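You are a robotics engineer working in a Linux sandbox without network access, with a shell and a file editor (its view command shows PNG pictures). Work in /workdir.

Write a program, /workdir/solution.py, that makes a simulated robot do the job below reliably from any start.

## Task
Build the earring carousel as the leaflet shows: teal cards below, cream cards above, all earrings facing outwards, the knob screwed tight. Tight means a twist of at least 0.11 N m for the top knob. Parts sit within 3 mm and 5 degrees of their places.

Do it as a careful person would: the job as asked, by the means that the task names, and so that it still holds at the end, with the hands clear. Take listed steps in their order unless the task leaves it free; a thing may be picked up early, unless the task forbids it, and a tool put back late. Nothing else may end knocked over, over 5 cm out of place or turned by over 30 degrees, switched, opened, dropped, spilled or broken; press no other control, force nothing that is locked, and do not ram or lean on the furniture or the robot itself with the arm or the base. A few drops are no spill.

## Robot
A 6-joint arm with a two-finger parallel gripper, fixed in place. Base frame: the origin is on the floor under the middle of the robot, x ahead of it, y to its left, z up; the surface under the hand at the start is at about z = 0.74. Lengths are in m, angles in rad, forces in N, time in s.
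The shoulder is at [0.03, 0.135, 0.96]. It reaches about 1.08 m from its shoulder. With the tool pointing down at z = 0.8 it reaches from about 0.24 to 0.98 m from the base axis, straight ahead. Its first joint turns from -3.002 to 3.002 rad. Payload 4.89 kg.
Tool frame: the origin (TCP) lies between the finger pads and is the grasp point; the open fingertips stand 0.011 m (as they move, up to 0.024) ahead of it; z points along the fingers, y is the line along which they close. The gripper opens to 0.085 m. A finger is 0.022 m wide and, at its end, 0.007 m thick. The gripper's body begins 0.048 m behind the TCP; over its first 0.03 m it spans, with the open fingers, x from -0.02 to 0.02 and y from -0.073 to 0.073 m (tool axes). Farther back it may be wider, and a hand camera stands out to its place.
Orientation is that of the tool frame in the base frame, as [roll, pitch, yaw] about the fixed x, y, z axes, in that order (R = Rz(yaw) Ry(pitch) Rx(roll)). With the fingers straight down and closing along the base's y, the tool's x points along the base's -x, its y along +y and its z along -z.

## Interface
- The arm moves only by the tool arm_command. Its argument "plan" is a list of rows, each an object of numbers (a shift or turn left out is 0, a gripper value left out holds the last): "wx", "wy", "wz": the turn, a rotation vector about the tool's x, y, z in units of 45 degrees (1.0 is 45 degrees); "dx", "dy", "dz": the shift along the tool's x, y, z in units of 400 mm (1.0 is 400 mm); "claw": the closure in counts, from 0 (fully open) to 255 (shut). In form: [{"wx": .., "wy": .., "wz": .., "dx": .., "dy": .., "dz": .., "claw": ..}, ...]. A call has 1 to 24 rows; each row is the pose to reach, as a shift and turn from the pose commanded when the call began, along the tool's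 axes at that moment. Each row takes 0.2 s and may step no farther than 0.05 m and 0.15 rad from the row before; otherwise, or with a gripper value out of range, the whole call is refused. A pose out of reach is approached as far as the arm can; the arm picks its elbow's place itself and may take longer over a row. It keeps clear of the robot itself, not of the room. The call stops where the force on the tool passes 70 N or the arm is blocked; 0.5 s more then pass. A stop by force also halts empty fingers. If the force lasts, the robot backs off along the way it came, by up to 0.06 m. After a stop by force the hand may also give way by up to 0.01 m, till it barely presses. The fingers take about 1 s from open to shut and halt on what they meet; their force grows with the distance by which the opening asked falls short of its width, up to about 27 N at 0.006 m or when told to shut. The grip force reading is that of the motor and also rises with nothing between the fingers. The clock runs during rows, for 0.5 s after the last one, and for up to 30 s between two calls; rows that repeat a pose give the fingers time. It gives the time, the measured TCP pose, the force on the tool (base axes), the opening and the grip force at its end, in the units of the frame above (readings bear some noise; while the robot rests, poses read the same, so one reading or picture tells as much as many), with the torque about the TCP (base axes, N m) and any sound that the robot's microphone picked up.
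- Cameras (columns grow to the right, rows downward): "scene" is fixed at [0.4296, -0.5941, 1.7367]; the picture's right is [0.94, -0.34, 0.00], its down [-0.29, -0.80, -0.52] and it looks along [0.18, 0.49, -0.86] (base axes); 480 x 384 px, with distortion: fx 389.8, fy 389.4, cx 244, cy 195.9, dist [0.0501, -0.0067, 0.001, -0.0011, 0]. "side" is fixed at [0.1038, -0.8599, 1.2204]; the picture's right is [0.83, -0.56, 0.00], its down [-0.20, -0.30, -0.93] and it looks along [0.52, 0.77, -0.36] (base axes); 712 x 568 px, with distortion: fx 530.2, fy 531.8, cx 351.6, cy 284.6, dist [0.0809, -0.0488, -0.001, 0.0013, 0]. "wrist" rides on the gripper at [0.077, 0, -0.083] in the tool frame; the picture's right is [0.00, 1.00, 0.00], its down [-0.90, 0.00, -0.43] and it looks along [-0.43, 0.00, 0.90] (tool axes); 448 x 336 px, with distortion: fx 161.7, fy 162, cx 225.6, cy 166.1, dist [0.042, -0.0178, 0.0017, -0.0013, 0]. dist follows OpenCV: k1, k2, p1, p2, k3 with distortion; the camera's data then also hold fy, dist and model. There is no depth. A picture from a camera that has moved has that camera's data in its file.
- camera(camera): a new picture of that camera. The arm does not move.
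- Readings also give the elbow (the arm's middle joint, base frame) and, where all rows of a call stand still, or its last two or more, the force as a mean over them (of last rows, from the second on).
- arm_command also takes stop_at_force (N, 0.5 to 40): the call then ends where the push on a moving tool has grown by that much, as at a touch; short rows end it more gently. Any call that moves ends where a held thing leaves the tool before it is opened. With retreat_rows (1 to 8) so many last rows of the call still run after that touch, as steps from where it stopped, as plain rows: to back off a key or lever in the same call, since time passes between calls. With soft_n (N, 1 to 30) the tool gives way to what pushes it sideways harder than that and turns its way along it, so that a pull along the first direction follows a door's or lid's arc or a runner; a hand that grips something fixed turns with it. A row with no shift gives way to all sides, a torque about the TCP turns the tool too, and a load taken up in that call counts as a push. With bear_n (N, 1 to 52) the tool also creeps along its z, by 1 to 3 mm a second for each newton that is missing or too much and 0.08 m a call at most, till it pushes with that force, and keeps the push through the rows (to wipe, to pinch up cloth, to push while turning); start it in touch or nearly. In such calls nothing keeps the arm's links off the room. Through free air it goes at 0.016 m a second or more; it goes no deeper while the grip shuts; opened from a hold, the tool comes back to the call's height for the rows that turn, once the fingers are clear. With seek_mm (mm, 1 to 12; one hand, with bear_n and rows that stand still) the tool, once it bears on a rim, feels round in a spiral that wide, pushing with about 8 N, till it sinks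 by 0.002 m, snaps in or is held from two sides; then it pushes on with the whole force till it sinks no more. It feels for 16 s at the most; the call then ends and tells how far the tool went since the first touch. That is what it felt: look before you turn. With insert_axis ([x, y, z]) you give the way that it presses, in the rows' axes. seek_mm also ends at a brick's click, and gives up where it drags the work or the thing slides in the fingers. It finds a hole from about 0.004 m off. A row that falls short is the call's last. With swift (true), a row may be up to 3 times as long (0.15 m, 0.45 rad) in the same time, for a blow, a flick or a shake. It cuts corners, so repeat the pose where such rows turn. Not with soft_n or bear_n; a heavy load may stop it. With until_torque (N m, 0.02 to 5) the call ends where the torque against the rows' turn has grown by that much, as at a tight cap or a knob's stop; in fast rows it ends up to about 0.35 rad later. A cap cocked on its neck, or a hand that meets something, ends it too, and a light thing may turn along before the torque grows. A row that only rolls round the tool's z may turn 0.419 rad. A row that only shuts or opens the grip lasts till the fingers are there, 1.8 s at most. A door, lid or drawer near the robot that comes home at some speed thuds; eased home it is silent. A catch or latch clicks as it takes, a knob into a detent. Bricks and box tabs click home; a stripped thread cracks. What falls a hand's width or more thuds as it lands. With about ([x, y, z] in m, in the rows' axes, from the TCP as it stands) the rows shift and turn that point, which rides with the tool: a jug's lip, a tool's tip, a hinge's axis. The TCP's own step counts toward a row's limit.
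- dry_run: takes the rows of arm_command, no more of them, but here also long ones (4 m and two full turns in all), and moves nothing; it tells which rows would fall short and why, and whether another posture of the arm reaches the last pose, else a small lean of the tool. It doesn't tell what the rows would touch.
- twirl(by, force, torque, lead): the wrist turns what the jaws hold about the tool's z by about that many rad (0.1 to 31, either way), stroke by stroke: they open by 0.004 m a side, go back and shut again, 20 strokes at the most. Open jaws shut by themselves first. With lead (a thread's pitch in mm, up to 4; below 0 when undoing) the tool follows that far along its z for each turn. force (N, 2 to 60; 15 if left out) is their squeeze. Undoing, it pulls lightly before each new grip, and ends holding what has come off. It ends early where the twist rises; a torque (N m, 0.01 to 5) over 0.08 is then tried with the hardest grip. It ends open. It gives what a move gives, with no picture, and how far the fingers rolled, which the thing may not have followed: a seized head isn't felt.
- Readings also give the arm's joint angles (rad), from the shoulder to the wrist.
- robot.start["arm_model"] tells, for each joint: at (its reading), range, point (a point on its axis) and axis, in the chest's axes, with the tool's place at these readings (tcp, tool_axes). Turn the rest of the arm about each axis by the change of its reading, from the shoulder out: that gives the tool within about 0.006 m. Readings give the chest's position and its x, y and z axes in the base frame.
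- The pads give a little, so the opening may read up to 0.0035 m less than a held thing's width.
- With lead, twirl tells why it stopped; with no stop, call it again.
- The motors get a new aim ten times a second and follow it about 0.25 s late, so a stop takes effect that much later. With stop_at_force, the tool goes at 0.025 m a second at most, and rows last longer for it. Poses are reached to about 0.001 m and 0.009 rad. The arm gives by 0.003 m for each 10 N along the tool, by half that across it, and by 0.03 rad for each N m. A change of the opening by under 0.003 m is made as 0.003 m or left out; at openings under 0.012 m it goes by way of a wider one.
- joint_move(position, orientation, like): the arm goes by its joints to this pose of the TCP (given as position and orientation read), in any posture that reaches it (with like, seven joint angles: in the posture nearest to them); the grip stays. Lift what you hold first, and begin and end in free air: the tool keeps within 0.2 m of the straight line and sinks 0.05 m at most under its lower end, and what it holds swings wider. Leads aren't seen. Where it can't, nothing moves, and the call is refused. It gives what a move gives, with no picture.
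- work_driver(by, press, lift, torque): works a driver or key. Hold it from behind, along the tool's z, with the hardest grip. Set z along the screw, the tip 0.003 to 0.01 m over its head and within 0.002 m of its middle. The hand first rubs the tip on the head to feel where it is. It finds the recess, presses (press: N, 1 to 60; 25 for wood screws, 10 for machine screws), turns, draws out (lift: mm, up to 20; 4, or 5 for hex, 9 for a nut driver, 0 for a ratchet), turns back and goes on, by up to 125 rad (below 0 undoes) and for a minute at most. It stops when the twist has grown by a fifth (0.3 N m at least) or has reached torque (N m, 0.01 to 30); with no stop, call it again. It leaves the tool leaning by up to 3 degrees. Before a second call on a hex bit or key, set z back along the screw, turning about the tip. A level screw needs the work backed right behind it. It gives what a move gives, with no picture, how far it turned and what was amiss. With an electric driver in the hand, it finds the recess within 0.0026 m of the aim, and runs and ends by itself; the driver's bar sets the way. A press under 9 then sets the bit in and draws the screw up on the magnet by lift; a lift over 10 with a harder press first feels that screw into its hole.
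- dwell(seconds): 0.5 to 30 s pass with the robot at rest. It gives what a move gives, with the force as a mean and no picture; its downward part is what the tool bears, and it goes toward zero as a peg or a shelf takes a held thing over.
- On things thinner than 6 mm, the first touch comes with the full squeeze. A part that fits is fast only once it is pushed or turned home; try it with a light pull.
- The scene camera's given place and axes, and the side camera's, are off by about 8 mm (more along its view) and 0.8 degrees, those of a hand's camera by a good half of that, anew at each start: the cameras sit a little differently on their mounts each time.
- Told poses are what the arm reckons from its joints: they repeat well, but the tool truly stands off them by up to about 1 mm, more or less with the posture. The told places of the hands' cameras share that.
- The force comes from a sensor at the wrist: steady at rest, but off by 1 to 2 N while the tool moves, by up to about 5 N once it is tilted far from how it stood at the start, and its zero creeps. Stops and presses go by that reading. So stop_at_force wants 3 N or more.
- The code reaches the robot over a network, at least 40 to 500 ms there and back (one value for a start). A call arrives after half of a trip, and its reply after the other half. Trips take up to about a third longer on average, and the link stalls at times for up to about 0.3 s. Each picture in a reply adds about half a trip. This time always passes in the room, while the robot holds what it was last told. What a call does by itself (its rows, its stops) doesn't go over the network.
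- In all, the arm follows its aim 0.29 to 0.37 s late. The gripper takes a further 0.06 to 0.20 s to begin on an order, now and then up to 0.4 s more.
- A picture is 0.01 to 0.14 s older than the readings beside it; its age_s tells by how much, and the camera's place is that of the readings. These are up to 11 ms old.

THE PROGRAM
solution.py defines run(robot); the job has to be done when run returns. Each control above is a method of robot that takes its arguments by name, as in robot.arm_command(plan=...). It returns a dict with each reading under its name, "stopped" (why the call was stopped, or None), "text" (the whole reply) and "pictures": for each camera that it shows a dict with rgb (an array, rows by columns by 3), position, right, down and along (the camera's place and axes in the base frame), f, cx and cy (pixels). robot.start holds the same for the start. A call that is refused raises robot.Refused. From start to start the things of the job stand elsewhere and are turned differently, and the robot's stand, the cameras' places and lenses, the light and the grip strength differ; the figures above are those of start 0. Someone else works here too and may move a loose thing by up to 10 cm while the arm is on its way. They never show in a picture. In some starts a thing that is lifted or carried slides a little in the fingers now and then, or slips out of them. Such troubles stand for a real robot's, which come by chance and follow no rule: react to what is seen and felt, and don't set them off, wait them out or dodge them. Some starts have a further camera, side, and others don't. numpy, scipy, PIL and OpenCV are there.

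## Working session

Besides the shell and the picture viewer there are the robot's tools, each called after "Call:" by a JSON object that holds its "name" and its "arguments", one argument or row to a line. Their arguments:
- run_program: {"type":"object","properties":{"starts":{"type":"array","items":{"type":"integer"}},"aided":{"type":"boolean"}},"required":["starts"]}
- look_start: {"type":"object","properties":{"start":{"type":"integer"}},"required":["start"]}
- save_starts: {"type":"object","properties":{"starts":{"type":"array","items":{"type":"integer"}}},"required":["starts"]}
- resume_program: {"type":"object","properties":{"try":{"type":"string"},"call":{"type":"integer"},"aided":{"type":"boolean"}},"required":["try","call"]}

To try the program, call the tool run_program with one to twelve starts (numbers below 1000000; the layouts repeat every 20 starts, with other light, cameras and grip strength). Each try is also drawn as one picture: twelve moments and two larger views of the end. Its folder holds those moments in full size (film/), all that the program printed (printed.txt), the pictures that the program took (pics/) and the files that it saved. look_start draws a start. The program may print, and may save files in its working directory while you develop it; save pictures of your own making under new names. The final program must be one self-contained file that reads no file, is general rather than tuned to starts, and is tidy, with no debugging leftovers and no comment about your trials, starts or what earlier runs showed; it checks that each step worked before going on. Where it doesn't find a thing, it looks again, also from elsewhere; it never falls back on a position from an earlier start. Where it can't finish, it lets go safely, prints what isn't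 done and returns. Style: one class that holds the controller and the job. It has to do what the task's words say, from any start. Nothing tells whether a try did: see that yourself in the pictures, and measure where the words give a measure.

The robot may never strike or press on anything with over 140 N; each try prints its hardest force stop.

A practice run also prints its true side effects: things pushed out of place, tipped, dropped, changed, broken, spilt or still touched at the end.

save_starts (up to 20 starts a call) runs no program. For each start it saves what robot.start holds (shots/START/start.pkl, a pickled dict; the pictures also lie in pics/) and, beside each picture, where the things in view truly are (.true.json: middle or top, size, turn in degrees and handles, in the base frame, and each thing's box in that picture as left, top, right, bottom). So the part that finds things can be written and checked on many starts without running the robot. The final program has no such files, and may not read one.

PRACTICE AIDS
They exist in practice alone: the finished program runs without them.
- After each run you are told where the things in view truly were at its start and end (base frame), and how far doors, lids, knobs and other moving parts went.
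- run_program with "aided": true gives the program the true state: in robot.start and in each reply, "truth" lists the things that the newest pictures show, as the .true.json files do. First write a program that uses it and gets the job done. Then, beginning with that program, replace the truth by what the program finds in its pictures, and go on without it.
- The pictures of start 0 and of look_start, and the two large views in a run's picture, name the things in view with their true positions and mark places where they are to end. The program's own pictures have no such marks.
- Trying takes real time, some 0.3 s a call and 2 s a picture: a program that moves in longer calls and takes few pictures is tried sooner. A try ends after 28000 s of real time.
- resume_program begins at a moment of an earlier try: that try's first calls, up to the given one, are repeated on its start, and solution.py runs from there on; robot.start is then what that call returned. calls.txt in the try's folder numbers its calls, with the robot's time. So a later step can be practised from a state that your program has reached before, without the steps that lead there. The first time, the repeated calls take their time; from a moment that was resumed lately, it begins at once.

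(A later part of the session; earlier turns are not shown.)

```bash
cd /workdir && cat src/e_job.py
```

```text
    # -------------------------------------------------------------------------------------------- handling

    def grips(self, thing, tight):
        """Ways to hold a thing, as (tool pose in its frame, lean). Its axis runs through the ends of the pads."""
        model, card = thing.model, "card" in thing.name
        hand = hand_shape(round((model.width + SPARE) / MM))
        points, own = np.vstack([hand.fingers, hand.body]), cKDTree(model.skin)
        frame, hold, least, yaws, tilts = np.eye(4), model.hold, 0.0, [-QUARTER, QUARTER] if card else YAWS, TILTS
        if not card and leaning(thing.pose) > 40 * DEG:
            # A part that has tipped over is taken across its waist, from just above what it lies on.
            waist, ground = apply(thing.pose, [0, 0, model.waist]), apply(thing.pose, model.skin)[:, 2].min()
            frame = inverse(thing.pose) @ shift(*waist[:2], ground) @ turn(z=np.arctan2(*thing.pose[1::-1, 2]))
            hold, least, tilts = 2 * MM, waist[2] - ground, WIDE_TILTS
            yaws = YAWS if leaning(thing.pose) > 175 * DEG else [0, np.pi]
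        for yaw, tilt in product(yaws, np.r_[tilts, tilts[:5] + 7 * DEG] if tight else tilts):
            height = max(hold + 12 * MM * np.cos(tilt) + 11 * MM * abs(np.sin(tilt)), least)
            grip = frame @ hand_at([0, 0, height], yaw, tilt) @ shift(z=12 * MM - fingertip(model.width))
            if own.query(apply(grip, points), distance_upper_bound=ROOM)[0].min() > 4 * MM:
                yield grip, tilt

    def approach(self, thing, distance):
        """The shift from a grip to where the hand comes from: above, but along a card's face or an overhanging disc."""
        axis, way = thing.pose[:3, 2], np.array([0.0, 0.0, 1.0])
        if "tier" in thing.name and axis[2] < 0:
            way = unit(way - axis[2] * axis)
        return shift(*distance * (axis if "card" in thing.name else way))

    def choose_grip(self, thing, goals, liking, tight=False):
        """The easiest grip to take a thing and bring it to one of the goals, as (cost, grip, goal's index)."""
        obstacles, efforts = self.obstacles(thing), {}

        def effort(pose, opening):
            key = tuple(pose[:3].round(3).ravel())
            if key not in efforts:
                free = self.can_reach(shift(z=HOVER) @ pose)
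                efforts[key] = self.effort(pose, opening, obstacles, tight) if free else np.inf
            return efforts[key]

        best = np.inf, None, None
        for grip, tilt in self.grips(thing, tight):
            start = thing.pose @ grip
            cost = liking(tilt) + self.staleness(start)
            if cost < best[0]:
                cost += effort(start, self.opening_for(thing)) + self.detour(start)
            if cost < best[0] and leaning(thing.pose) > 10 * DEG:
                cost += effort(self.approach(thing, HOVER) @ start, self.opening_for(thing))
            for index, goal in enumerate(goals if cost < best[0] else []):
                end = goal @ grip
                if abs(end[2, 1]) < 0.2 and end[2, 2] < -0.3:
                    total = cost + effort(end, self.opening_for(thing, True)) + 3 * max(end[2, 2] + 0.65, 0)
                    total += 0.06 * abs(self.polar(end)[3] - self.polar(start)[3])
                    if total < best[0]:
                        best = total, grip, index
        return best

    def staleness(self, pose):
        """A cost for a grip or a push that has been tried before."""
        return 2 * sum(separation(pose, other) < 25 * MM for other in self.tried)

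    def opening_for(self, thing, placing=False):
        """How wide the fingers are before a grip, or after it. Round a card in a tier there is little room."""
        narrow = "card" in thing.name and (placing or apart(thing.pose, self.named("foot").pose) < 70 * MM)
        return 13 * MM if narrow else thing.model.width + SPARE

    def grasp(self, thing, grip):
        """Closes the fingers on a thing. One that stands upright is measured on the way down."""
        if grip is None:
            raise RuntimeError(f"there is no clear way to take the {thing.name}")
        views, card, standing = [], "card" in thing.name, self.stands(thing)
        for height in [HOVER] if card else [3.5 * HOVER, HOVER]:
            self.travel(self.within_reach(self.approach(thing, height) @ thing.pose @ grip), self.opening_for(thing))
            if standing:
                views.append(self.snap())
                measured = self.bearer(thing)
                measured.lost |= not self.measure(measured, views, LOOSE / 10 if thing.base else LOOSE, 0.4)
            for other in self.things:
                if other.lost:
                    raise RuntimeError(f"the {other.name} is not where it was")
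        self.glide(self.approach(thing, HOVER - 8 * MM) @ thing.pose @ grip)
        arrived = self.glide(thing.pose @ grip, 5 * MM, stop_at_force=6)
        if arrived:
            self.set_opening(0.0)
        if not (arrived and self.gripping(thing)):
            thing.lost = True
            self.tried.append(thing.pose @ grip)
            self.set_opening(self.opening_for(thing))
            self.glide(self.approach(thing, HOVER) @ self.aim)
            raise RuntimeError(f"the fingers did not close on the {thing.name}")

    def pick(self, thing, grip):
        """Takes a thing and lifts it clear."""
        self.grasp(thing, grip)
        source, base, stood = thing.pose, thing.base, self.stands(thing)
        self.held, self.in_hand, thing.base = thing, centred(inverse(self.tool()) @ source), None
        upright = self.holding_at(shift(*source[:3, 3]) @ turn(z=heading(source)))
        if "card" in thing.name and not stood and leaning(source) < 30 * DEG and self.can_reach(upright):
            # Pulled as it stands, a cocked card wedges in its slot.
            self.glide(upright, 3 * MM, stop_at_force=8)
        self.lift(SLOT_DEPTH + thing.model.sag + 5 * MM if "card" in thing.name else HOVER)
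        if stood and "card" not in thing.name:
            self.check_hold(self.snap())
            if self.held_height(source) < HOVER - 6 * MM and base is None:
                self.set_down(source)
                raise RuntimeError(f"the {thing.name} slid in the fingers")

    def lift(self, height):
        """Raises the held thing by a height, or as far as it takes to bring it off the rod."""
        foot = self.named("foot")
        threaded = apart(self.aim @ self.in_hand, foot.pose) < 15 * MM
        self.rise(max(height, threaded * (foot.model.height + HOVER - self.held_height(foot.pose))), 8 * MM)

    def check_hold(self, view):
        """Measures how an upright held part sits between the pads, in case it has slid or turned."""
        thing, start = self.held, self.held.pose
        across = start[:3, :3].T @ view.tool[:3, 1]
        contact = start @ shift(z=(thing.model.hold + thing.model.height) / 2)
        contact = contact @ turn(z=np.arctan2(-across[0], across[1]))
        best = self.fit([thing], [view], np.zeros(6), (2,))[1] + 2, start
        sags = np.arange(0, min(thing.model.height - thing.model.hold, 30 * MM), 6 * MM)
        # Only a tier's outline is wide enough to tell a slide along the pads from one downwards.
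        for aside, sag in product([0, -4 * MM, 4 * MM] if "tier" in thing.name else [0], sags):
            thing.pose = shift(*aside * contact[:3, 0]) @ shift(z=-sag) @ start
            motion, confirmed, expected = self.fit([thing], [view], SKID if aside else SLIDE, (6, 3, 2, 2), contact)
            merit, least = (confirmed / 1.2 - 3, 0.25) if aside else (confirmed, 0.4)
            if merit > best[0] and confirmed > least * expected:
                best = merit, motion @ thing.pose
            if confirmed > 0.85 * expected:
                break
        # A small change in height is more likely an error of sight than a slide.
        rise = best[1][2, 3] - start[2, 3]
        thing.pose = shift(z=-rise * (rise > -1.5 * MM)) @ best[1]
        self.in_hand = inverse(view.tool) @ thing.pose

    def holding_at(self, pose, height=0.0):
        """The tool's pose that puts the held thing at a height above a pose."""
        return shift(z=height) @ pose @ inverse(self.in_hand)

    def held_height(self, pose):
        return (self.tool() @ self.in_hand)[2, 3] - pose[2, 3]

    def let_go(self, pose, base):
        thing, self.held = self.held, None
        thing.pose, thing.base = pose, base
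        self.set_opening(self.opening_for(thing, True))
        self.rise(HOVER)

    def free_spots(self, thing):
        """Roomy points on the bare table in easy reach, the best first. Being near the thing counts a little."""
        points, room = MAP_POINTS[::10, ::10].reshape(-1, 2), self.room(thing)[::10, ::10].ravel()
        merit = (np.minimum(room, 0.15) - 0.3 * np.abs(np.linalg.norm(points - self.shoulder[:2], axis=1) - 0.55)
                 - 0.1 * np.linalg.norm(points - thing.pose[:2, 3], axis=1))
        return [[*point, self.table] for point in points[np.argsort(-merit)[:30:10]]]

    def set_down(self, pose):
        """Lowers the held thing to a pose until it or the fingers touch, and lets go."""
        target = self.holding_at(pose)
        if apart(self.aim, target) > 3 * MM or abs(leaning(self.aim) - leaning(target)) > 3 * DEG:
            self.travel(self.holding_at(pose, self.held.model.sag + 12 * MM))
        self.glide(self.holding_at(pose, -2 * MM), 3 * MM, stop_at_force=4)
        self.let_go(pose, None)

    def hover_over(self, carrier, seat, height):
        """Brings the held thing over its seat and measures both afresh. Returns the seat's pose as seen from there."""
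        for found_again in False, True:
            self.travel(self.holding_at(carrier.pose @ seat, height))
            view = self.snap()
            if "card" not in self.held.name:
                self.check_hold(view)
            centre = carrier.pose[:3, 3]
            if self.measure(carrier, [view], LOOSE / 10, 0.27) or found_again:
                goal = carrier.pose @ seat
                self.displace(carrier, shift(*centre - carrier.pose[:3, 3]))
                return goal
            self.find_again(self.bearer(carrier))

    def feel_for_hole(self):
        """Bears on a rim and feels round in a spiral. Returns whether the held thing has sunk, or was in already."""
        height = self.tool()[2, 3]
        self.reading = self.robot.arm_command(plan=[{"dz": 0.0}] * 2, bear_n=6, seek_mm=4)
        self.aim = self.tool()
        inside = self.aim[2, 3] < height - 2 * MM or "two sides" in (self.reading["stopped"] or "")
        return inside and self.gripping(self.held)

    def enter(self, carrier, seat, rim, depth, offsets, force):
        """Lowers the held thing until it is so deep past a rim, whose height over the seat is given.

        Where it lands on the rim, it is measured again and tried a little aside; where it gets part way in, it is
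        tried round that place with a firmer push. Returns where it is heading.
        """
        hover, queue, level, push = rim + self.held.model.sag + 5 * MM, [(0, 0)] + offsets, rim - 3 * MM, force
        while queue:
            offset = queue.pop(0)
            goal = self.hover_over(carrier, seat, hover) @ shift(*np.multiply(offset, MM))
            self.glide(self.holding_at(goal, hover))
            self.glide(self.holding_at(goal, rim - depth - 4 * MM), 1.6 * MM, stop_at_force=push)
            height = self.held_height(goal)
            if height < rim - depth or self.held.name == "knob" and self.feel_for_hole():
                return goal
            if height < level:
                queue, level, push = [offset + 0.7 * np.array(near) for near in offsets], height - 2 * MM, force + 2
            self.rise(hover - self.held_height(goal))
        raise RuntimeError(f"the {self.held.name} does not go in")

    def slot_in(self, carrier, seat):
        """Puts the held card into a slot of a rack or tier."""
        goal = self.enter(carrier, seat, SLOT_DEPTH, 5 * MM, CARD_OFFSETS, 3)
        self.glide(self.holding_at(goal, 0.5 * MM), 2 * MM, stop_at_force=5)
        self.let_go(carrier.pose @ seat, carrier)

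    # -------------------------------------------------------------------------------------------- awkward things

    def move_part(self, thing, tight):
        """Puts a part on an open place, as nearly upright as one grip allows. Returns whether a grip was found."""
        yaws, lean, stood = [turn(z=yaw) for yaw in YAWS[::2]], leaning(thing.pose), self.stands(thing)
        choices = [yaws + [yaw @ turn(x=np.pi) for yaw in yaws if thing.name in ("ring", "spacer")]]
        if lean > 40 * DEG:
            roll = np.arctan2(thing.pose[2, 1], -thing.pose[2, 0])
            if "tier" in thing.name:
                # Set down on its rim, a tier settles upright. Failing that, its hub is turned towards the robot.
                choices += [[yaw @ turn(y=rest * DEG) @ turn(z=roll) for yaw in yaws] for rest in (20, 35)]
                choices.append([turn(z=yaw) @ turn(y=lean) @ turn(z=roll) for yaw in np.pi + TILTS[:5]])
            else:
                choices.append([yaw @ turn(y=QUARTER) @ turn(z=roll + more) for yaw in yaws for more in YAWS])
        for attitudes in choices:
            goals = [resting(thing.model, turn(z=np.arctan2(spot[1], spot[0])) @ attitude, spot)
                     for spot in self.free_spots(thing) for attitude in attitudes]
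            raised = [shift(z=10 * MM) @ goal for goal in goals]
            _, grip, index = self.choose_grip(thing, raised, lambda tilt: 0.0, tight)
            if grip is not None:
                self.pick(thing, grip)
                self.set_down(goals[index])
                thing.lost = not stood
                return True
        return False

    def rack_seats(self, card):
        """The empty slots of both racks as (rack, seat), with the card facing either way."""
        return [(rack, seat @ turn(z=yaw)) for rack in self.things if rack.name == "rack"
                for seat in self.free_seats(rack, card) for yaw in (0, np.pi)]

    def move_card(self, card, tight):
        """Stands a card in a rack. Returns whether a grip was found."""
        seats = [(rack, seat) for rack, seat in self.rack_seats(card) if apart(card.pose, rack.pose @ seat) > 20 * MM]
        _, grip, index = self.choose_grip(card, [rack.pose @ seat for rack, seat in seats], abs, tight)
        if grip is not None:
            self.pick(card, grip)
            self.slot_in(*seats[index])
        return grip is not None

    def lay_flat(self):
        """Lays the held card on the open table, face up, by leaning it back on its lower edge."""
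        card = self.held
        goals = [resting(card.model, turn(z=yaw) @ turn(y=-35 * DEG), spot)
                 for spot in self.free_spots(card) for yaw in YAWS]
        obstacles = self.obstacles(card)
        self.set_down(min(goals, key=lambda goal: self.effort(self.holding_at(goal), 30 * MM, obstacles)
< truncated lines 258-326 >
        """Pushes a thing by its rim with the shut fingers, the way that frees it best. Returns whether it could."""
        obstacles, own, hand = self.obstacles(thing), cKDTree(apply(thing.pose, thing.model.skin)), hand_shape(0)

        def clear(pose, others, points):
            return others.query(apply(pose, points), distance_upper_bound=ROOM)[0].min() > 2.5 * MM

        def passable(pose):
            return clear(pose, obstacles, hand.fingers) and np.isfinite(self.effort(pose, 0.0, obstacles, tight=True))

        best = np.inf, None, None
        for (cost, frame), aside, tilt, yaw in product(self.strokes(thing), PUSH_ASIDES, PUSH_TILTS, YAWS[::4]):
            cost += 2 * abs(tilt) + abs(aside) / (10 * MM)
            if cost < best[0]:
                path = [frame @ pointing_at([run, aside, 0], yaw, tilt) for run in np.arange(-20 * MM, STROKE, 8 * MM)]
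                beside = clear(path[0], own, np.vstack([hand.fingers, hand.body]))
                path = list(takewhile(passable, path)) if beside and not clear(path[3], own, hand.fingers) else []
                if len(path) > 3 and passable(shift(z=HOVER / 2) @ path[0]):
                    cost += 3 - len(path) / 4 + self.detour(path[0])
                    best = min(best, (cost, frame, path), key=lambda option: option[0])
        _, frame, path = best
        if path:
            self.tried.append(frame)
            self.travel(shift(z=HOVER / 2) @ path[0], 0.0)
            self.glide(path[0], 3 * MM, stop_at_force=3)
            self.glide(self.aim @ inverse(path[0]) @ path[-1], 4 * MM, stop_at_force=5)
            thing.pose, thing.lost = shift(*(self.aim - frame)[:2, 3]) @ thing.pose, True
            self.glide(shift(*-4 * MM * frame[:3, 0]) @ self.aim)
            self.rise(HOVER)
            foot = self.named("foot")
            if apart(frame, foot.pose) < foot.model.radius + HOVER:
                # The tiers turn at the lightest touch.
                self.confirm(foot)
        return bool(path)

    def overhang(self, card, goals, liking):
        """The best pose for a flat card with its top over the table's edge, to be taken to one of the goals from."""
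        def cost(pose):
            card.pose = pose
            return self.choose_grip(card, goals, liking)[0]

        tipped = turn(y=QUARTER) @ turn(z=np.pi * (card.pose[2, 0] > 0))
        lying = resting(card.model, tipped, [0, 0, MM])
        start, room, best = card.pose, self.room(card), (np.inf, None)
        places = [self.edge @ shift(-FOOTHOLD, y) for y in np.arange(-0.475, 0.48, 0.025) * self.edge_length]
        places = [place for place in places if room[cells_of(apply(place, [-0.075, 0, 0]))] > 0.06]
        for skew, place in product(np.array([0, 15, -15]) * DEG, sorted(places, key=lambda place: apart(place, start))):
            total = 2 * apart(place, start) + 6 * abs(skew)
            for error in -7 * DEG, 7 * DEG:
                total += cost(place @ turn(z=skew + error) @ lying) / 2 if total < best[0] else np.inf
            best = min(best, (total, place @ turn(z=skew) @ lying), key=lambda option: option[0])
        card.pose = start
        return best[1]

    def slide_card(self, card, goals, liking):
        """Slides a card that can't be gripped: into the open, up to the table's edge, and at last part way over it."""
        if apply(card.pose, card.model.skin)[:, 2].max() > self.table + 7 * MM:
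            return self.poke(card)
        goal = self.overhang(card, goals, liking)
        if goal is None:
            goals = [rack.pose @ seat for rack, seat in self.rack_seats(card)]
            goal = self.overhang(card, goals, liking)
        spots = [np.array([0, y, z]) * MM for y in (0, -16, 16) for z in (34, 20, 48, 9, 59)]
        for _ in range(12 if goal is not None else 0):
            start, end = card.pose, apply(goal, card.model.centre)
            angle = wrap(np.arctan2(*goal[1::-1, 2]) - np.arctan2(*card.pose[1::-1, 2]))
            if np.linalg.norm(end - middle(card)) > RUN_UP + 25 * MM:
                moved = self.shove(card, self.route(card, middle(card), end - RUN_UP * self.edge[:3, 0]), spots)
            elif abs(angle) > 7 * DEG:
                moved = self.swivel(card, angle, spots)
            else:
                moved = self.shove(card, np.array([middle(card), end])[:, :2], spots[1:2])
            if moved:
                planned = separation(start, card.pose)
                card.lost = not self.measure(card, [self.look_at([card], 0.2)], least=0.35)
                self.find_lost()
                if self.choose_grip(card, goals, liking)[1] is not None:
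                    return True
            if not moved or separation(start, card.pose) < 0.3 * planned - 5 * MM:
                return self.poke(card)
        return False

    def fetch(self, thing, carrier, seats, liking):
        """Picks a thing up for one of a carrier's seats and returns that seat. Where no grip serves, moves it first."""
        for _ in range(8):
            self.find_lost()
            goals, card = [carrier.pose @ seat for seat in seats], "card" in thing.name
            for tight in False, True:
                if card or self.stands(thing):
                    _, grip, index = self.choose_grip(thing, goals, liking, tight)
                    if grip is not None:
                        self.pick(thing, grip)
                        return seats[index]
                if self.move_card(thing, tight) if card else self.move_part(thing, tight):
                    break
            else:
                if thing.base or not (self.slide_card(thing, goals, liking) if card else self.poke(thing)):
                    break
        raise RuntimeError(f"there is no clear way to take the {thing.name}")

    def recover(self):
        """Empties the hand and brings it into free air after a setback."""
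        thing = self.held
        if thing and self.gripping(thing):
            self.lift(SLOT_DEPTH)
            if "card" in thing.name:
                self.lay_flat()
            else:
                self.set_down(shift(*self.free_spots(thing)[0]) @ turn(z=heading(self.aim @ self.in_hand)))
                thing.lost = True
        else:
            if thing:
                self.held, thing.pose, thing.lost = None, self.aim @ self.in_hand, True
            self.set_opening(min(self.reading["width"] + SPARE, FULL_OPENING))
            if self.links(shift(z=HOVER) @ self.aim):
                self.rise(HOVER)

    # -------------------------------------------------------------------------------------------- the job

    def check_seated(self, thing):
        """Looks at a part that should be in its place. If it is not seen there, it counts as lost."""
        views, doubts = [], 0
        while len(views) + doubts < 4:
            views.append(self.look_at([thing], 0.2 + 0.8 * thing.model.radius, views))
            self.measure(self.bearer(thing), views[-1:])
            if "tier" in thing.name:
                self.measure(thing, views[-1:], LOOSE * [0.03, 0.03, 0, 0, 0, 1])
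            elif len(views) > 1 and "tier" in thing.base.name:
                self.scan_yaw(thing.base, views, 0.35)
            spread = SLACK if "card" in thing.name else [0.3 * MM, 0.3 * MM, 5 * MM, 0, 0, 0]
            motion, confirmed, expected = self.fit([thing], views[-1:], spread, (6, 3, 2, 2))
            off = step_between(thing.pose, motion @ thing.pose)
            in_place = np.linalg.norm(off[:3]) < 3 * MM and np.linalg.norm(off[3:]) < 5 * DEG
            seen = in_place and confirmed > 0.4 * expected + 4
            if seen and not doubts:
                return views[-1]
            # From one side a cocked card can look right, so each view against it has to be outvoted.
            doubts += -1 if seen else "card" in thing.name
        thing.lost, thing.done = True, False
        raise RuntimeError(f"the {thing.name} is not seen in its place")

    def stack(self, name):
        """Threads a part onto the rod and lowers it all the way. The tiers' pockets are set parallel."""
        self.find_lost()
        thing, foot = self.named(name), self.named("foot")
        yaws = YAWS
        if name == "small tier":
            if not self.confirm(foot):
                self.find_again(foot)
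            yaws = heading(self.named("large tier").pose) - heading(foot.pose) + QUARTER * np.arange(4)
        seats = [shift(z=SEAT_HEIGHT[name]) @ turn(z=yaw) for yaw in yaws]
        off = min((step_between(foot.pose @ seat, thing.pose) for seat in seats), key=lambda step: abs(step[5]))
        if thing.base is foot and abs(off[2]) < 2 * MM and (name != "small tier" or abs(off[5]) < 2 * DEG):
            thing.pose = foot.pose @ shift(z=SEAT_HEIGHT[name]) @ turn(z=heading(thing.pose) - heading(foot.pose))
        else:
            seat = self.fetch(thing, foot, seats, lambda tilt: 0.5 * abs(tilt - 5 * DEG))
            goal = self.enter(foot, seat, foot.model.height - SEAT_HEIGHT[name], STUD_LENGTH + 4 * MM, ROUND_OFFSETS, 8)
            for _ in range(3):
                self.glide(self.holding_at(goal, -1 * MM), 10 * MM, stop_at_force=10)
                if self.held_height(goal) < 2.5 * MM:
                    break
            self.let_go(foot.pose @ seat, foot)
        self.check_seated(thing)

    def screw_knob(self):
        """Sets the knob on the stud and turns it tight."""
        def straight(tilt):
            return np.inf if tilt else 0.0

        self.find_lost()
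        knob, foot = self.named("knob"), self.named("foot")
        seats = [shift(z=SEAT_HEIGHT["knob"]) @ turn(z=yaw) for yaw in YAWS]
        if knob.base is foot:
            self.grasp(knob, self.choose_grip(knob, [knob.pose], straight)[1])
        else:
            self.enter(foot, self.fetch(knob, foot, seats, straight), foot.model.height - SEAT_HEIGHT["knob"], 4 * MM,
                       ROUND_OFFSETS, 4)
        self.held, knob.pose, knob.base = None, foot.pose @ seats[0], foot
        stops = 0
        for _ in range(8):
            self.reading = self.robot.twirl(by=25, force=15, torque=KNOB_TORQUE, lead=1.0)
            self.aim, self.opening = self.tool(), self.reading["width"]
            stops += "torque asked" in (self.reading["stopped"] or "")
            if stops == 2:
                break
        else:
            knob.lost = True
            raise RuntimeError("the knob does not get tight")
        self.rise(HOVER)
        self.check_seated(knob)

    def read_card(self, card):
        """Finds the front of a card in a slot. Returns false if that shows the card to stand on its head."""
        sides = []
        for card.pose in card.pose, card.pose @ turn(z=np.pi):
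            face = self.face(card, self.check_seated(card))
            if pattern(face) > PRINTED:
                return lettering(face) > LETTERED
            sides.append((pattern(face), card.pose))
        card.pose = max(sides, key=lambda side: side[0])[1]
        return True

    def uncover(self, tier):
        """Takes the small tier off the rod again if it is in the way of a tier's pockets."""
        cover = self.named("small tier")
        if cover.base and cover is not tier and (self.named("knob").base or not self.move_part(cover, False)):
            raise RuntimeError("the small tier is in the way")

    def hang_card(self, colour, tier_name):
        """Moves one card of a colour into a free pocket of a tier, earrings outwards."""
        def hanging():
            return card.base is tier and card.pose[:2, 0] @ (card.pose - tier.pose)[:2, 3] > 0

        self.find_lost()
        tier = self.named(tier_name)
        cards = [thing for thing in self.things if thing.name == f"{colour} card" and not thing.done]
        if not cards:
            raise RuntimeError(f"no {colour} card is left")
        card = max(cards, key=lambda card: (card.base is None or card.base.name != "rack", np.hypot(*card.pose[:2, 3])))
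        for _ in range(4):
            inverted = card.base and not self.read_card(card)
            if hanging() and not inverted:
                card.done = True
                return
            self.uncover(tier)
            if inverted:
                self.pick(card, self.choose_grip(card, [card.pose], abs, tight=True)[1])
                self.lay_flat()
            seat = self.fetch(card, tier, self.free_seats(tier, card), lambda tilt: abs(tilt - 30 * DEG) / 2)
            self.slot_in(tier, seat)
        raise RuntimeError(f"the {colour} card does not hang right")

    def review(self, colour, tier_name):
        """Looks over a tier's cards once more, and hangs again any that has come out."""
        for card in self.things:
            if card.name == f"{colour} card":
                if card.done:
                    self.check_seated(card)
                else:
                    self.hang_card(colour, tier_name)

    def add_small_tier(self):
        """Stacks the small tier and makes sure that nothing below it has suffered, while it can still come off."""
        if any(thing.name == "teal card" and not thing.done for thing in self.things):
            self.review(*LOWER)
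        self.stack("small tier")
        self.review(*LOWER)
        twist = heading(self.named("small tier").pose) - heading(self.named("large tier").pose)
        if abs(wrap(twist, QUARTER)) > 3 * DEG:
            raise RuntimeError("the tiers are not parallel")

    def build(self):
        steps = [("finding the parts", self.survey),
                 ("the ring", partial(self.stack, "ring")),
                 ("the large tier", partial(self.stack, "large tier")),
                 *[(f"teal card {k + 1}", partial(self.hang_card, *LOWER)) for k in range(4)],
                 ("the spacer", partial(self.stack, "spacer")),
                 ("the check of the teal cards", partial(self.review, *LOWER)),
                 ("the small tier", self.add_small_tier),
                 ("the knob", self.screw_knob),
                 *[(f"cream card {k + 1}", partial(self.hang_card, *UPPER)) for k in range(4)],
                 ("the check of the cream cards", partial(self.review, *UPPER)),
                 ("the last check of the teal cards", partial(self.review, *LOWER))]
        while steps and self.persist(*steps[0]):
            steps.pop(0)
        self.persist("clearing the hand", self.recover)
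        print("Not done: " + ", ".join(name for name, _ in steps) if steps else "The carousel is built.")

    def persist(self, name, step):
        """Tries a step until it has worked, recovering from each setback. Returns whether it has."""
        for attempt in range(ATTEMPTS):
            try:
                if attempt:
                    self.recover()
                step()
                return True
            except Exception as trouble:
                print(f"Setback at {name}: {trouble}.")
        return False


def run(robot):
    CarouselBuilder(robot).build()
```

```bash
cd /workdir && cat src/d_see.py
```

```text
    # -------------------------------------------------------------------------------------------- seeing

    def snap(self):
        """A picture from the hand's camera. Things in whose place it shows bare table are marked as lost."""
        view = pinhole(self.robot.camera(camera="wrist")["pictures"]["wrist"])
        view.tool = self.tool()
        view.hand = hand_shape(round(np.clip(self.reading["width"], 0, FULL_OPENING) / MM))
        view.usable = view.valid & ~ndimage.binary_dilation(cover(view, view.hand, inverse(self.mount)), iterations=10)
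        view.rgb *= self.gains
        view.table = bare_table(view.rgb, view.usable)
        if self.held:
            self.held.pose = view.tool @ self.in_hand
        for thing in self.things:
            if not (thing.base or thing.lost or thing is self.held) and apart(view.tool, thing.pose, 3) < 0.4:
                pixels = self.surface(view, thing)
                # Glare on brass can look like the table.
                most = 0.7 if thing.model.solids[0].material == "brass" else 0.25
                thing.lost = len(pixels) > 30 and pick_pixels(view.table, pixels).mean() > most
        self.last_view = view
        return view

    def camera(self, view):
        return view.tool @ self.mount

    def in_the_way(self, view, thing):
        """The hand and the other things that may overlap a thing in a view, with their poses in the camera's frame."""
        into = inverse(self.camera(view))

        def cone(other):
            centre = apply(into @ other.pose, other.model.centre)
            return unit(centre), np.arcsin(min(other.model.extent / np.linalg.norm(centre), 1))

        axis, spread = cone(thing)
        return [(view.hand, inverse(self.mount))] + [
            (other.model, into @ other.pose) for other in self.things
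            if other is not thing and not other.lost
            and np.arccos(min(cone(other)[0] @ axis, 1)) < cone(other)[1] + spread]

    def fit(self, group, views, spread, reaches, pivot=None):
        """Finds the motion of a rigid group of things that suits the views best, without making it.

        spread gives the plausible shift and turn along the pivot's axes. Returns the motion, and the numbers of
        edge points that confirm it and that should have.
        """
        if pivot is None:
            pivot = group[0].pose if leaning(group[0].pose) < 10 * DEG else shift(*middle(group[0]))
        free = np.flatnonzero(spread)

        def motion(values):
            return pivot @ nudge(np.eye(6)[:, free] @ values) @ inverse(pivot)

        def placer(into, pose):
            return lambda values: into @ motion(values) @ pose

        sights = [(view, thing.model, placer(inverse(self.camera(view)), thing.pose), self.in_the_way(view, thing))
                  for view in views for thing in group]
        values, confirmed, expected = align(sights, np.asarray(spread)[free], reaches)
        return motion(values), confirmed, expected

    def surface(self, view, thing):
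        return visible_surface(view, thing.model, inverse(self.camera(view)) @ thing.pose, self.in_the_way(view, thing))

    def colours(self, thing, views):
        """The colours that the views show where a thing is thought to be."""
        pixels = [(view, self.surface(view, thing)) for view in views]
        return np.vstack([np.zeros((0, 3))] + [colours_at(view, p[None])[0] for view, p in pixels if len(p)])

    def showing(self, view, thing):
        """How many edge points of a thing a view shows."""
        pose = inverse(self.camera(view)) @ thing.pose
        return sum(len(edge[0]) for edge in visible_edges(view, thing.model, pose, self.in_the_way(view, thing)))

    def riders(self, thing):
        """A thing and all that stands in or on it."""
        return [thing] + [rider for other in self.things if other.base is thing for rider in self.riders(other)]

    def bearer(self, thing):
        """What stands on the table under a thing; the thing itself if it is loose."""
        return self.bearer(thing.base) if thing.base else thing

    def stands(self, thing):
        """Whether a thing stands properly: a card in a slot, any other part upright on the rod or on the table."""
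        on_table = "card" not in thing.name and leaning(thing.pose) < 3 * DEG and thing.pose[2, 3] < self.table + 3 * MM
        return on_table or thing.base is not None

    def displace(self, thing, motion):
        for rider in self.riders(thing):
            rider.pose = motion @ rider.pose

    def measure(self, thing, views, spread=LOOSE, least=0.55):
        """Corrects a thing's pose from views. Returns whether they show it about where it was thought to be."""
        group = [thing] + [rider for rider in self.riders(thing)[1:] if "card" not in rider.name]
        motion, confirmed, expected = self.fit(group, views, spread, (6, 3, 2, 2))
        if confirmed < least * expected + 6:
            return False
        self.displace(thing, motion)
        return True

    def look_at(self, things, distance=0.22, shun=()):
        """Takes a picture from a clear pose that shows these things well, if it can from another side than shun."""
        focus = np.mean([apply(thing.pose, thing.model.solids[0].centre) for thing in things], axis=0)
        obstacles = self.obstacles(self.held)
        best = np.inf, None
        for scale, yaw, tilt in product((1, 1.3, 1.7, 2.4), np.arange(0, 360, 30) * DEG, LOOK_TILTS):
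            camera = hand_at([0, 0, 0], yaw, tilt) @ self.mount @ turn(x=10 * DEG)
            pose = hand_at(focus - scale * distance * camera[:3, 2] - camera[:3, 3], yaw, tilt)
            stale = any(unit(focus - self.camera(view)[:3, 3]) @ camera[:3, 2] > 0.9 for view in shun)
            cost = 100 * (stale + (scale > 2))
            gaps = (self.gaps(pose, width, obstacles, loaded=True).min() for width in (FULL_OPENING, 20 * MM))
            if cost < best[0] + 50 and self.can_reach(pose) and all(gap > 0.9 * ROOM for gap in gaps):
                view = SimpleNamespace(**{**vars(self.last_view), "tool": pose, "hand": hand_shape(85)})
                fronts = [unit(self.camera(view)[:3, 3] - focus) @ thing.pose[:3, 0]
                          for thing in things if "card" in thing.name and thing.base]
                worth = np.mean([np.log(self.showing(view, thing) + 1) for thing in things]) + 4 * min(fronts + [0.55])
                best = min(best, (cost + self.detour(pose) - worth, pose), key=lambda option: option[0])
        if best[1] is None:
            raise RuntimeError(f"there is no clear view of the {things[0].name}")
        self.travel(best[1], None if self.held else FULL_OPENING)
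        return self.snap()

    # -------------------------------------------------------------------------------------------- finding the things

    def map_table(self, views, height=0.0, masks=None):
        """For each cell at a height over the table: in how many views it lies before bare table, and in any at all."""
        bare, seen = np.zeros(MAP_SIZE), np.zeros(MAP_SIZE)
        for view, mask in zip(views, masks or [view.table for view in views]):
            camera = self.camera(view)
            near = np.linalg.norm(MAP_POINTS - camera[:2, 3], axis=-1) < 1.3 * (camera[2, 3] - self.table - height)
            bare += near & onto_map(view, camera, mask, self.table + height)
            seen += near & onto_map(view, camera, view.usable, self.table + height)
        return bare, seen

    def sweep(self, offset=0.0):
        """Pictures from high above. Places that have turned out not to be over the table are left out."""
        stations = [hand_at([r * np.cos(b), r * np.sin(b), self.table + TALLEST + 0.07], b)
                    for r, step in ((0.46, 36), (0.8, 22)) for b in (np.arange(-4, 4) + offset) * step * DEG]
        stations = [self.within_reach(pose) for pose in stations if abs(heading(pose @ DOWN)) < 85 * DEG]
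        stations = list(filter(self.can_reach, stations))
        views = []
        while stations:
            pose = stations.pop(np.argmin([self.detour(station) for station in stations]))
            bare, seen = self.map_table(views)
            below = np.linalg.norm(MAP_POINTS - pose[:2, 3], axis=-1) < 0.12
            if np.mean(((bare > 0) | (seen == 0))[below]) > 0.3:
                self.travel(pose, None if self.held else FULL_OPENING)
                views.append(self.snap())
        return views

    def spot(self, thing, views):
        """The likeliest place on the table for a thing, as (score, pose). A laden foot is known by its large tier."""
        poses = [(rider, rider.pose) for rider in self.riders(thing)]
        shown = next((rider for rider, _ in poses if rider.name == "large tier"), thing)
        base = shown.model.solids[0]
        bare, seen = self.map_table(views, apply(inverse(thing.pose) @ shown.pose, base.centre)[2])
        taken = np.where(seen > 0, 1 - bare / np.maximum(seen, 1), 1) ** 2
        yaws = np.arange(0, np.pi, 4 * DEG) if thing.name == "rack" else [heading(thing.pose)]
        rest = [other for other in self.things if other.base is None and other is not thing and other is not self.held]

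        def rate():
            near = sorted(views, key=lambda view: -len(self.surface(view, shown)) / apart(view.tool, shown.pose, 3))[:4]
            self.displace(thing, self.fit([shown], near, LOOSE * [1, 1, 0, 0, 0, len(yaws) > 1], (4,))[0])
            colour = likeness(self.colours(shown, near), base.material)
            if colour < 0.2:
                return 0.0, thing.pose
            if "tier" in shown.name:
                self.scan_yaw(shown, near[:2])
            motion, confirmed, expected = self.fit([shown], near, LOOSE, (3, 2, 2))
            return colour * confirmed / (expected + 10), motion @ thing.pose

        found = [(0.0, thing.pose)]
        for point, yaw in footprint_peaks(taken, shown.model, yaws, 6):
            self.displace(thing, shift(*point, self.table) @ turn(z=yaw) @ inverse(thing.pose))
            if not any(overlap(thing, other) for other in rest):
                found.append(rate())
            for rider, pose in poses:
                rider.pose = pose
        return max(found, key=lambda entry: entry[0])

    def scan_yaw(self, tier, views, least=0.0):
        """Turns a tier's model, with its cards, to where it suits the views best, if that is at least so well."""
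        def set_yaw(angle):
            self.displace(tier, centre @ turn(z=angle) @ inverse(tier.pose))

        centre, group, trials = tier.pose, self.riders(tier), []
        for angle in np.arange(-42, 43, 6) * DEG:
            set_yaw(angle)
            trials.append((sum(self.fit(group, [view], LOOSE / 3, (2, 2))[1] for view in views), angle))
        set_yaw(max(trials)[1])
        motion, confirmed, expected = self.fit(group, views, LOOSE * [0.3, 0.3, 0, 0, 0, 1], (3, 2, 2), tier.pose)
        set_yaw(step_between(centre, motion @ tier.pose)[5] if confirmed >= least * (expected + 20) else 0.0)

    def discover(self, names, views, least):
        """Adds the named things to the known ones, the plainest first. Adds views until all are found."""
        wanted = [make(name, np.eye(4)) for name in names]
        offsets = [0.5, 0.25]
        while wanted:
            spots = [self.spot(thing, views) for thing in wanted]
            best = np.argmax([score for score, _ in spots])
            if spots[best][0] > least:
                wanted[best].pose = spots[best][1]
                self.things.append(wanted.pop(best))
            elif offsets:
                views += self.sweep(offsets.pop(0))
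            else:
                raise RuntimeError(f"the {wanted[0].name} is nowhere to be seen")

    def calibrate(self, views):
        """Finds the camera's true place on the hand, and the table's height, from many views of the known things."""
        def stand(k, values):
            x, y, yaw = values[7 + 3 * k:10 + 3 * k]
            return shift(x, y, values[6]) @ self.things[k].pose @ turn(z=yaw)

        def placer(view, k):
            return lambda values: inverse(self.camera(view) @ nudge(values[:6])) @ stand(k, values)

        sights = [(view, thing.model, placer(view, k), self.in_the_way(view, thing))
                  for view in views for k, thing in enumerate(self.things) if apart(view.tool, thing.pose) < 0.45]
        spread = [5 * MM] * 3 + [0.6 * DEG] * 3 + [1 * MM] + [10 * MM, 10 * MM, 5 * DEG] * len(self.things)
        values, confirmed, expected = align(sights, spread, (5, 3, 2, 2))
        for k, thing in enumerate(self.things):
            thing.pose = stand(k, values)
        self.mount = self.mount @ nudge(values[:6])
        self.table += values[6]
        return confirmed / (expected + 1)

    def map_clutter(self, views):
        """Maps all else that stands on the table, as columns that reach as high as the views can't rule out."""
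        bare, seen = self.map_table(views)
        regions = ndimage.label(bare > 0)[0]
        points = MAP_POINTS[regions == 1 + np.bincount(regions.ravel())[1:].argmax()]
        self.map_edge(points, views)
        known = np.zeros(MAP_SIZE, bool)
        for thing in self.things:
            known[cells_of(apply(thing.pose, thing.model.skin))] = True
        top_area = hull_of(np.vstack([points, 1.1 * points])) & (self.beyond_edge(MAP_POINTS) < 0)
        unknown = top_area & (seen > 0) & (bare == 0) & (ndimage.distance_transform_edt(~known) > 5)
        unknown = ndimage.binary_opening(unknown, iterations=2)
        standing, top = unknown, np.zeros(MAP_SIZE)
        for height in np.arange(0.02, TALLEST, 0.02):
            top[standing] = self.table + height
            standing = standing & (self.map_table(views, height)[0] == 0)
        self.clutter_top = ndimage.maximum_filter(top, 2 * int((ROOM + LINK_RADIUS / 2) / CELL) + 1)
        self.clutter_gap = -depth_within(unknown)

    def map_edge(self, points, views):
        """Finds the table's edge that faces the robot: its middle, with x pointing off the table, and its length."""
        corners = cv2.boxPoints(cv2.minAreaRect(points.astype(np.float32))).astype(float)
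        middles = (corners + np.roll(corners, 1, axis=0)) / 2
        outward = unit(middles - corners.mean(axis=0))
        side = np.argmin(outward @ corners.mean(axis=0))
        self.edge = shift(*middles[side], self.table) @ turn(z=np.arctan2(*outward[side, ::-1]))
        self.edge_length = np.linalg.norm(corners[side] - corners[side - 1])
        # Seen from beyond the edge, the table's side looks like more of its top.
        above = [view for view in views if self.beyond_edge(self.camera(view)[:3, 3]) < 0]
        self.edge = self.edge @ shift(self.beyond_edge(points[self.map_table(above)[0][cells_of(points)] > 0]).max())
        motion = self.fit([make("table edge", self.edge)], above, [6 * MM, 0, 0, 0, 0, 1 * DEG], (6, 3, 2))[0]
        self.edge = motion @ self.edge

    def read_rack(self, rack):
        """Adds the cards that stand in a rack, and tells their colours from a look at their faces."""
        if rack.pose[:2, 0] @ rack.pose[:2, 3] > 0:
            rack.pose = rack.pose @ turn(z=np.pi)
        cards = [make("teal card", rack.pose @ seat, rack) for seat in rack.model.seats]
        self.things += cards
        views = []
        while cards and len(views) < 3:
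            views.append(self.look_at(cards, 0.26, views))
            self.measure(rack, views)
            for card in cards:
                colours = self.colours(card, views)
                score, colour = max((likeness(colours, colour), colour) for colour in ("teal", "cream"))
                card.name = f"{colour} card" if score > 0.3 and len(colours) > 40 else "other card"
                card.model = SHAPES[card.name] if len(colours) > 40 else card.model
            cards = [card for card in cards if len(self.colours(card, views)) <= 40]

    def survey(self):
        """Finds all the parts and whatever else is on the table, and calibrates the camera on the way."""
        self.things = []
        views = self.sweep()
        self.discover(["foot", "large tier", "small tier"], views, 0.15)
        self.calibrate(views)
        self.discover(["rack", "rack"], views, 0.5)
        self.map_clutter(views)
        close = []
        for _ in range(3):
            close.append(self.look_at([self.named("large tier")], 0.26, close))
        for tier in self.named("large tier"), self.named("small tier"):
            self.scan_yaw(tier, sorted(views + close, key=lambda view: -self.showing(view, tier))[:2])
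        if self.calibrate(views + close) < 0.7:
            raise RuntimeError("the pictures do not agree with each other")
        self.discover(["ring", "spacer", "knob"], views, 0.3)
        self.map_clutter(views)
        for rack in [thing for thing in self.things if thing.name == "rack"]:
            self.read_rack(rack)

    def named(self, name):
        return next(thing for thing in self.things if thing.name == name)

    def confirm(self, thing):
        """Measures a rack or the foot afresh, with the turn of its top tier. Returns whether it is about in place."""
        tiers = [rider for rider in self.riders(thing) if "tier" in rider.name]
        shown = max(tiers, key=lambda tier: tier.pose[2, 3], default=thing)
        views = []
        for _ in range(2):
            views.append(self.look_at([shown], 0.26, views))
        if tiers:
            self.measure(thing, views, LOOSE * [1, 1, 0, 0, 0, 0], 0.25)
            self.scan_yaw(shown, views, 0.35)
        return self.measure(thing, views, least=0.4)

    def find_again(self, thing):
        """Finds a rack or the foot when it is not where it was: first nearby, then all over the table."""
        views = []
        for attempt in range(4):
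            if attempt < 2:
                views += [self.look_at([thing], 0.36, views)]
            else:
                views += self.sweep(attempt / 4)
            score, pose = self.spot(thing, views)
            if score > 0.35:
                yaw = heading(thing.pose) + (thing.name == "rack") * wrap(heading(pose) - heading(thing.pose), np.pi)
                self.displace(thing, shift(*pose[:3, 3]) @ turn(z=yaw) @ inverse(thing.pose))
                thing.lost = False
                if self.confirm(thing):
                    return
        thing.lost = True
        raise RuntimeError(f"the {thing.name} is nowhere to be seen")

    def weigh_pixels(self, view, thing):
        """Notes in a view how much each pixel speaks for or against a lost thing, and what may hide it there."""
        view.camera = self.camera(view)
        eye, lines = view.camera[:3, 3], sight_lines(view) @ view.camera[:3, :3].T

        def cells_at(height):
            return cells_of(eye + lines * (height - eye[2]) / np.minimum(lines[..., 2:], -1e-3))

        foreign = depth_within(self.table_top())[cells_at(self.table)] < 4 * MM
        for height in np.arange(self.table + 0.04, eye[2], 0.04):
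            foreign |= ((self.clutter_gap < 0) & (self.clutter_top > height))[cells_at(height)]
        rival = np.maximum(view.table, 0.85 * foreign)
        view.depth = np.full(view.valid.shape, np.inf)
        for other in self.things:
            if not other.lost and other is not self.held:
                depth = depth_image(view, other.model, inverse(view.camera) @ other.pose)
                material = other.model.solids[0].material
                alike = resemblance(view.rgb, material) if material else 0.8
                rival = np.maximum(rival, alike * ndimage.binary_dilation(np.isfinite(depth), iterations=2))
                view.depth = np.minimum(view.depth, depth)
        view.evidence = (resemblance(view.rgb, thing.model.solids[0].material) - rival) * view.usable
        view.evidence[[0, -1]] = view.evidence[:, [0, -1]] = 0

    def free_seats(self, carrier, but=None):
        """The empty slots of a rack or tier."""
        cards = [rider for rider in self.riders(carrier)[1:] if rider is not but]
        return [seat for seat in carrier.model.seats
                if all(apart(card.pose, carrier.pose @ seat) > 20 * MM for card in cards)]

    def guesses(self, thing, views):
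        """Poses that suit the views, as (pose, freedom, base): at rest on the table, in a slot, on the rod, anyhow."""
        model, random, foot = thing.model, np.random.default_rng(0), self.named("foot")
        eyes = np.vstack([np.tile(view.camera[:3, 3], (np.sum(view.evidence > 0.4), 1)) for view in views])
        lines = np.vstack([sight_lines(view)[view.evidence > 0.4] @ view.camera[:3, :3].T for view in views])
        if len(lines) < 10:
            return

        def seeds(heights):
            chosen = random.integers(len(lines), size=len(heights))
            runs = (heights - eyes[chosen, 2]) / np.minimum(lines[chosen, 2], -0.1)
            return eyes[chosen] + lines[chosen] * runs[:, None]

        def breed(turns, centres, freedom):
            return best_silhouette(views, model, turns, centres, freedom, self.table), np.array(freedom)

        yaws = Rotation.from_rotvec(random.uniform(0, 2 * np.pi, (3000, 1)) * [0, 0, 1])
        for tip in [-QUARTER] if "card" in thing.name else [0] if "tier" in thing.name else [0, QUARTER]:
            height = apply(resting(model, turn(y=tip), [0, 0, self.table]), model.centre)[2]
            turns = yaws * Rotation.from_rotvec([0, tip, 0])
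            yield *breed(turns, seeds(np.full(3000, height)), [1, 1, 0, 0, 0, 1]), None
        if thing.name == "knob":
            # Its outline is much the same from all sides, so only its place is sought.
            yield *breed(yaws, seeds(self.table + 0.22 * random.random(3000)), [1, 1, 1, 0, 0, 0]), None
        else:
            yield *breed(Rotation.random(12000, 0), seeds(self.table + 0.22 * random.random(12000) ** 3), [1] * 6), None
        if "card" in thing.name:
            slots = [(carrier.pose @ seat, np.zeros(6), carrier) for carrier in self.things
                     if hasattr(carrier.model, "seats") for seat in self.free_seats(carrier, thing)]
            yield from slots
            # A card may also stand cocked, with one corner in a slot.
            cocked = np.array([slot[0] @ shift(0, y, SLOT_DEPTH / 2 + 13 * MM * abs(tilt)) @ turn(x=tilt)
                               for slot in slots for y, tilt in random.uniform(-1, 1, (200, 2)) * [15 * MM, 35 * DEG]])
            yield *breed(Rotation.from_matrix(cocked[:, :3, :3]), cocked[:, :3] @ [*model.centre, 1], [1] * 6), None
        else:
            heights = random.uniform(SEAT_HEIGHT[thing.name], foot.model.height, (3000, 1)) * [0, 0, 1]
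            yield *breed(yaws, foot.pose[:3, 3] + model.centre + heights, [0, 0, 1, 0, 0, 1]), foot

    def search(self, thing, views):
        """Moves a lost thing's model to where it explains the views best. Returns how well its edges are confirmed."""
        def worth(pose):
            turns, centres = Rotation.from_matrix(pose[None, :3, :3]), apply(pose, [thing.model.centre])
            return np.ravel(silhouette_worth(views, thing.model, turns, centres, self.table))

        best = 0.0, 0.0, thing.pose, None
        for pose, freedom, base in list(self.guesses(thing, views)):
            if worth(pose)[0] < max(0.2 * worth(pose)[1], 1e-4) or np.linalg.norm(pose[:3, 3] - self.shoulder) > 1.1:
                continue
            thing.pose = pose
            near = sorted(views, key=lambda view: -self.showing(view, thing))[:3]
            if "tier" in thing.name:
                self.scan_yaw(thing, near[:2])
            spread = np.where(freedom, [3 * MM] * 3 + [5 * DEG] * 3, [0.5 * MM] * 2 + [0, 0, 0, 0.5 * DEG])
            motion, confirmed, expected = self.fit([thing], near, spread, (4, 3, 2, 2), shift(*middle(thing)))
            share = confirmed / (expected + 5)
            merit = worth(motion @ thing.pose)[0] * (0.3 + share) * (0.85 if freedom[:3].all() else 1)
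            if merit > best[0]:
                best = merit, share, motion @ thing.pose, base
        thing.pose, thing.base = best[2:]
        return best[1]

    def locate(self, thing):
        """Finds a loose part, however it has come to lie: first near where it was, then all over the table."""
        before, views, share = thing.pose, [], 0.0
        below = resting(thing.model, np.eye(4), [*middle(thing)[:2], self.table])
        for attempt in range(12):
            if share < 0.2:
                share, thing.pose, thing.base = 0.0, below, None
            if attempt in (4, 8) and share < 0.4:
                new = self.sweep(attempt / 16)
            else:
                new = [self.look_at([thing], (0.19 if share else 0.27) + thing.model.radius, views[-2:])]
            for view in new:
                self.weigh_pixels(view, thing)
            views += new
            aimed, share = middle(thing), self.search(thing, views)
            steady = attempt and len(new) == 1 and np.linalg.norm(middle(thing) - aimed) < 40 * MM
            if steady and share > 0.72 - 0.045 * attempt:
                thing.lost = False
                self.orient(thing, views[-2:], before)
                return
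        thing.pose, thing.base = below, None
        raise RuntimeError(f"the {thing.name} is nowhere to be seen")

    def face(self, card, view):
        """The front of a card as a view shows it: log colours against its ground colour, nan where it is not seen."""
        pose = inverse(self.camera(view)) @ self.fit([card], [view], SLACK, (4, 2, 2))[0] @ card.pose
        eye = inverse(pose)[:3, 3]
        points = np.array(list(product([1], np.arange(-23, 24, 2), np.arange(3, 66, 2)))) * MM
        pixels = project(view, apply(pose, points))
        seen = pick_pixels(view.valid, pixels) & unhidden(points, eye, pose, self.in_the_way(view, card), 2 * MM)
        if seen.sum() < 100 or unit(eye - card.model.centre)[0] < 0.25:
            return np.full((24, 32, 3), np.nan)
        colours = np.log(np.maximum(colours_at(view, pixels[None])[0], 0) + 10)
        return np.where(seen[:, None], colours - np.median(colours[seen], axis=0), np.nan).reshape(24, 32, 3)

    def orient(self, thing, views, before):
        """Settles which end of a loose part is its top and which side of a card its front. Outlines can't tell."""
        if "tier" in thing.name or thing.base:
            return
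        poses, merits = [thing.pose @ half for half in turned_over(thing.model)], []
        for thing.pose in poses:
            if "card" in thing.name:
                faces = [face for face in (self.face(thing, view) for view in views) if np.isfinite(face).any()]
                merit = max(((pattern(face) > PRINTED) * (1 + lettering(face)) - 0.5 for face in faces), default=0.0)
                merits.append(merit - 0.02 * np.linalg.norm(step_between(before, thing.pose)[3:]))
            else:
                merits.append(0.01 * thing.pose[2, 2] + (thing.name == "knob") * self.hole_shows(thing, views))
        thing.pose = poses[np.argmax(merits)]

    def hole_shows(self, knob, views):
        """Above zero if the views show the knob's hole where it should be, or no hole on its top."""
        total = 0.0
        for view, (height, sign) in product(views, [(0.0, -1), (knob.model.height, 1)]):
            pose = inverse(self.camera(view)) @ knob.pose @ shift(z=height)
            if sign * unit(inverse(pose)[:3, 3])[2] > 0.25:
                rings = [cylinder(radius, 0, 0) for radius in (1, 8)]
                inner, outer = (np.median(colours_at(view, project(view, apply(pose, ring))[None])) for ring in rings)
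                total += sign * (inner / outer - 0.75)
        return total

    def find_lost(self):
        for thing in sorted(self.things, key=lambda thing: -thing.model.extent):
            if thing.lost:
                self.find_again(thing) if thing.name in ("foot", "rack") else self.locate(thing)
```

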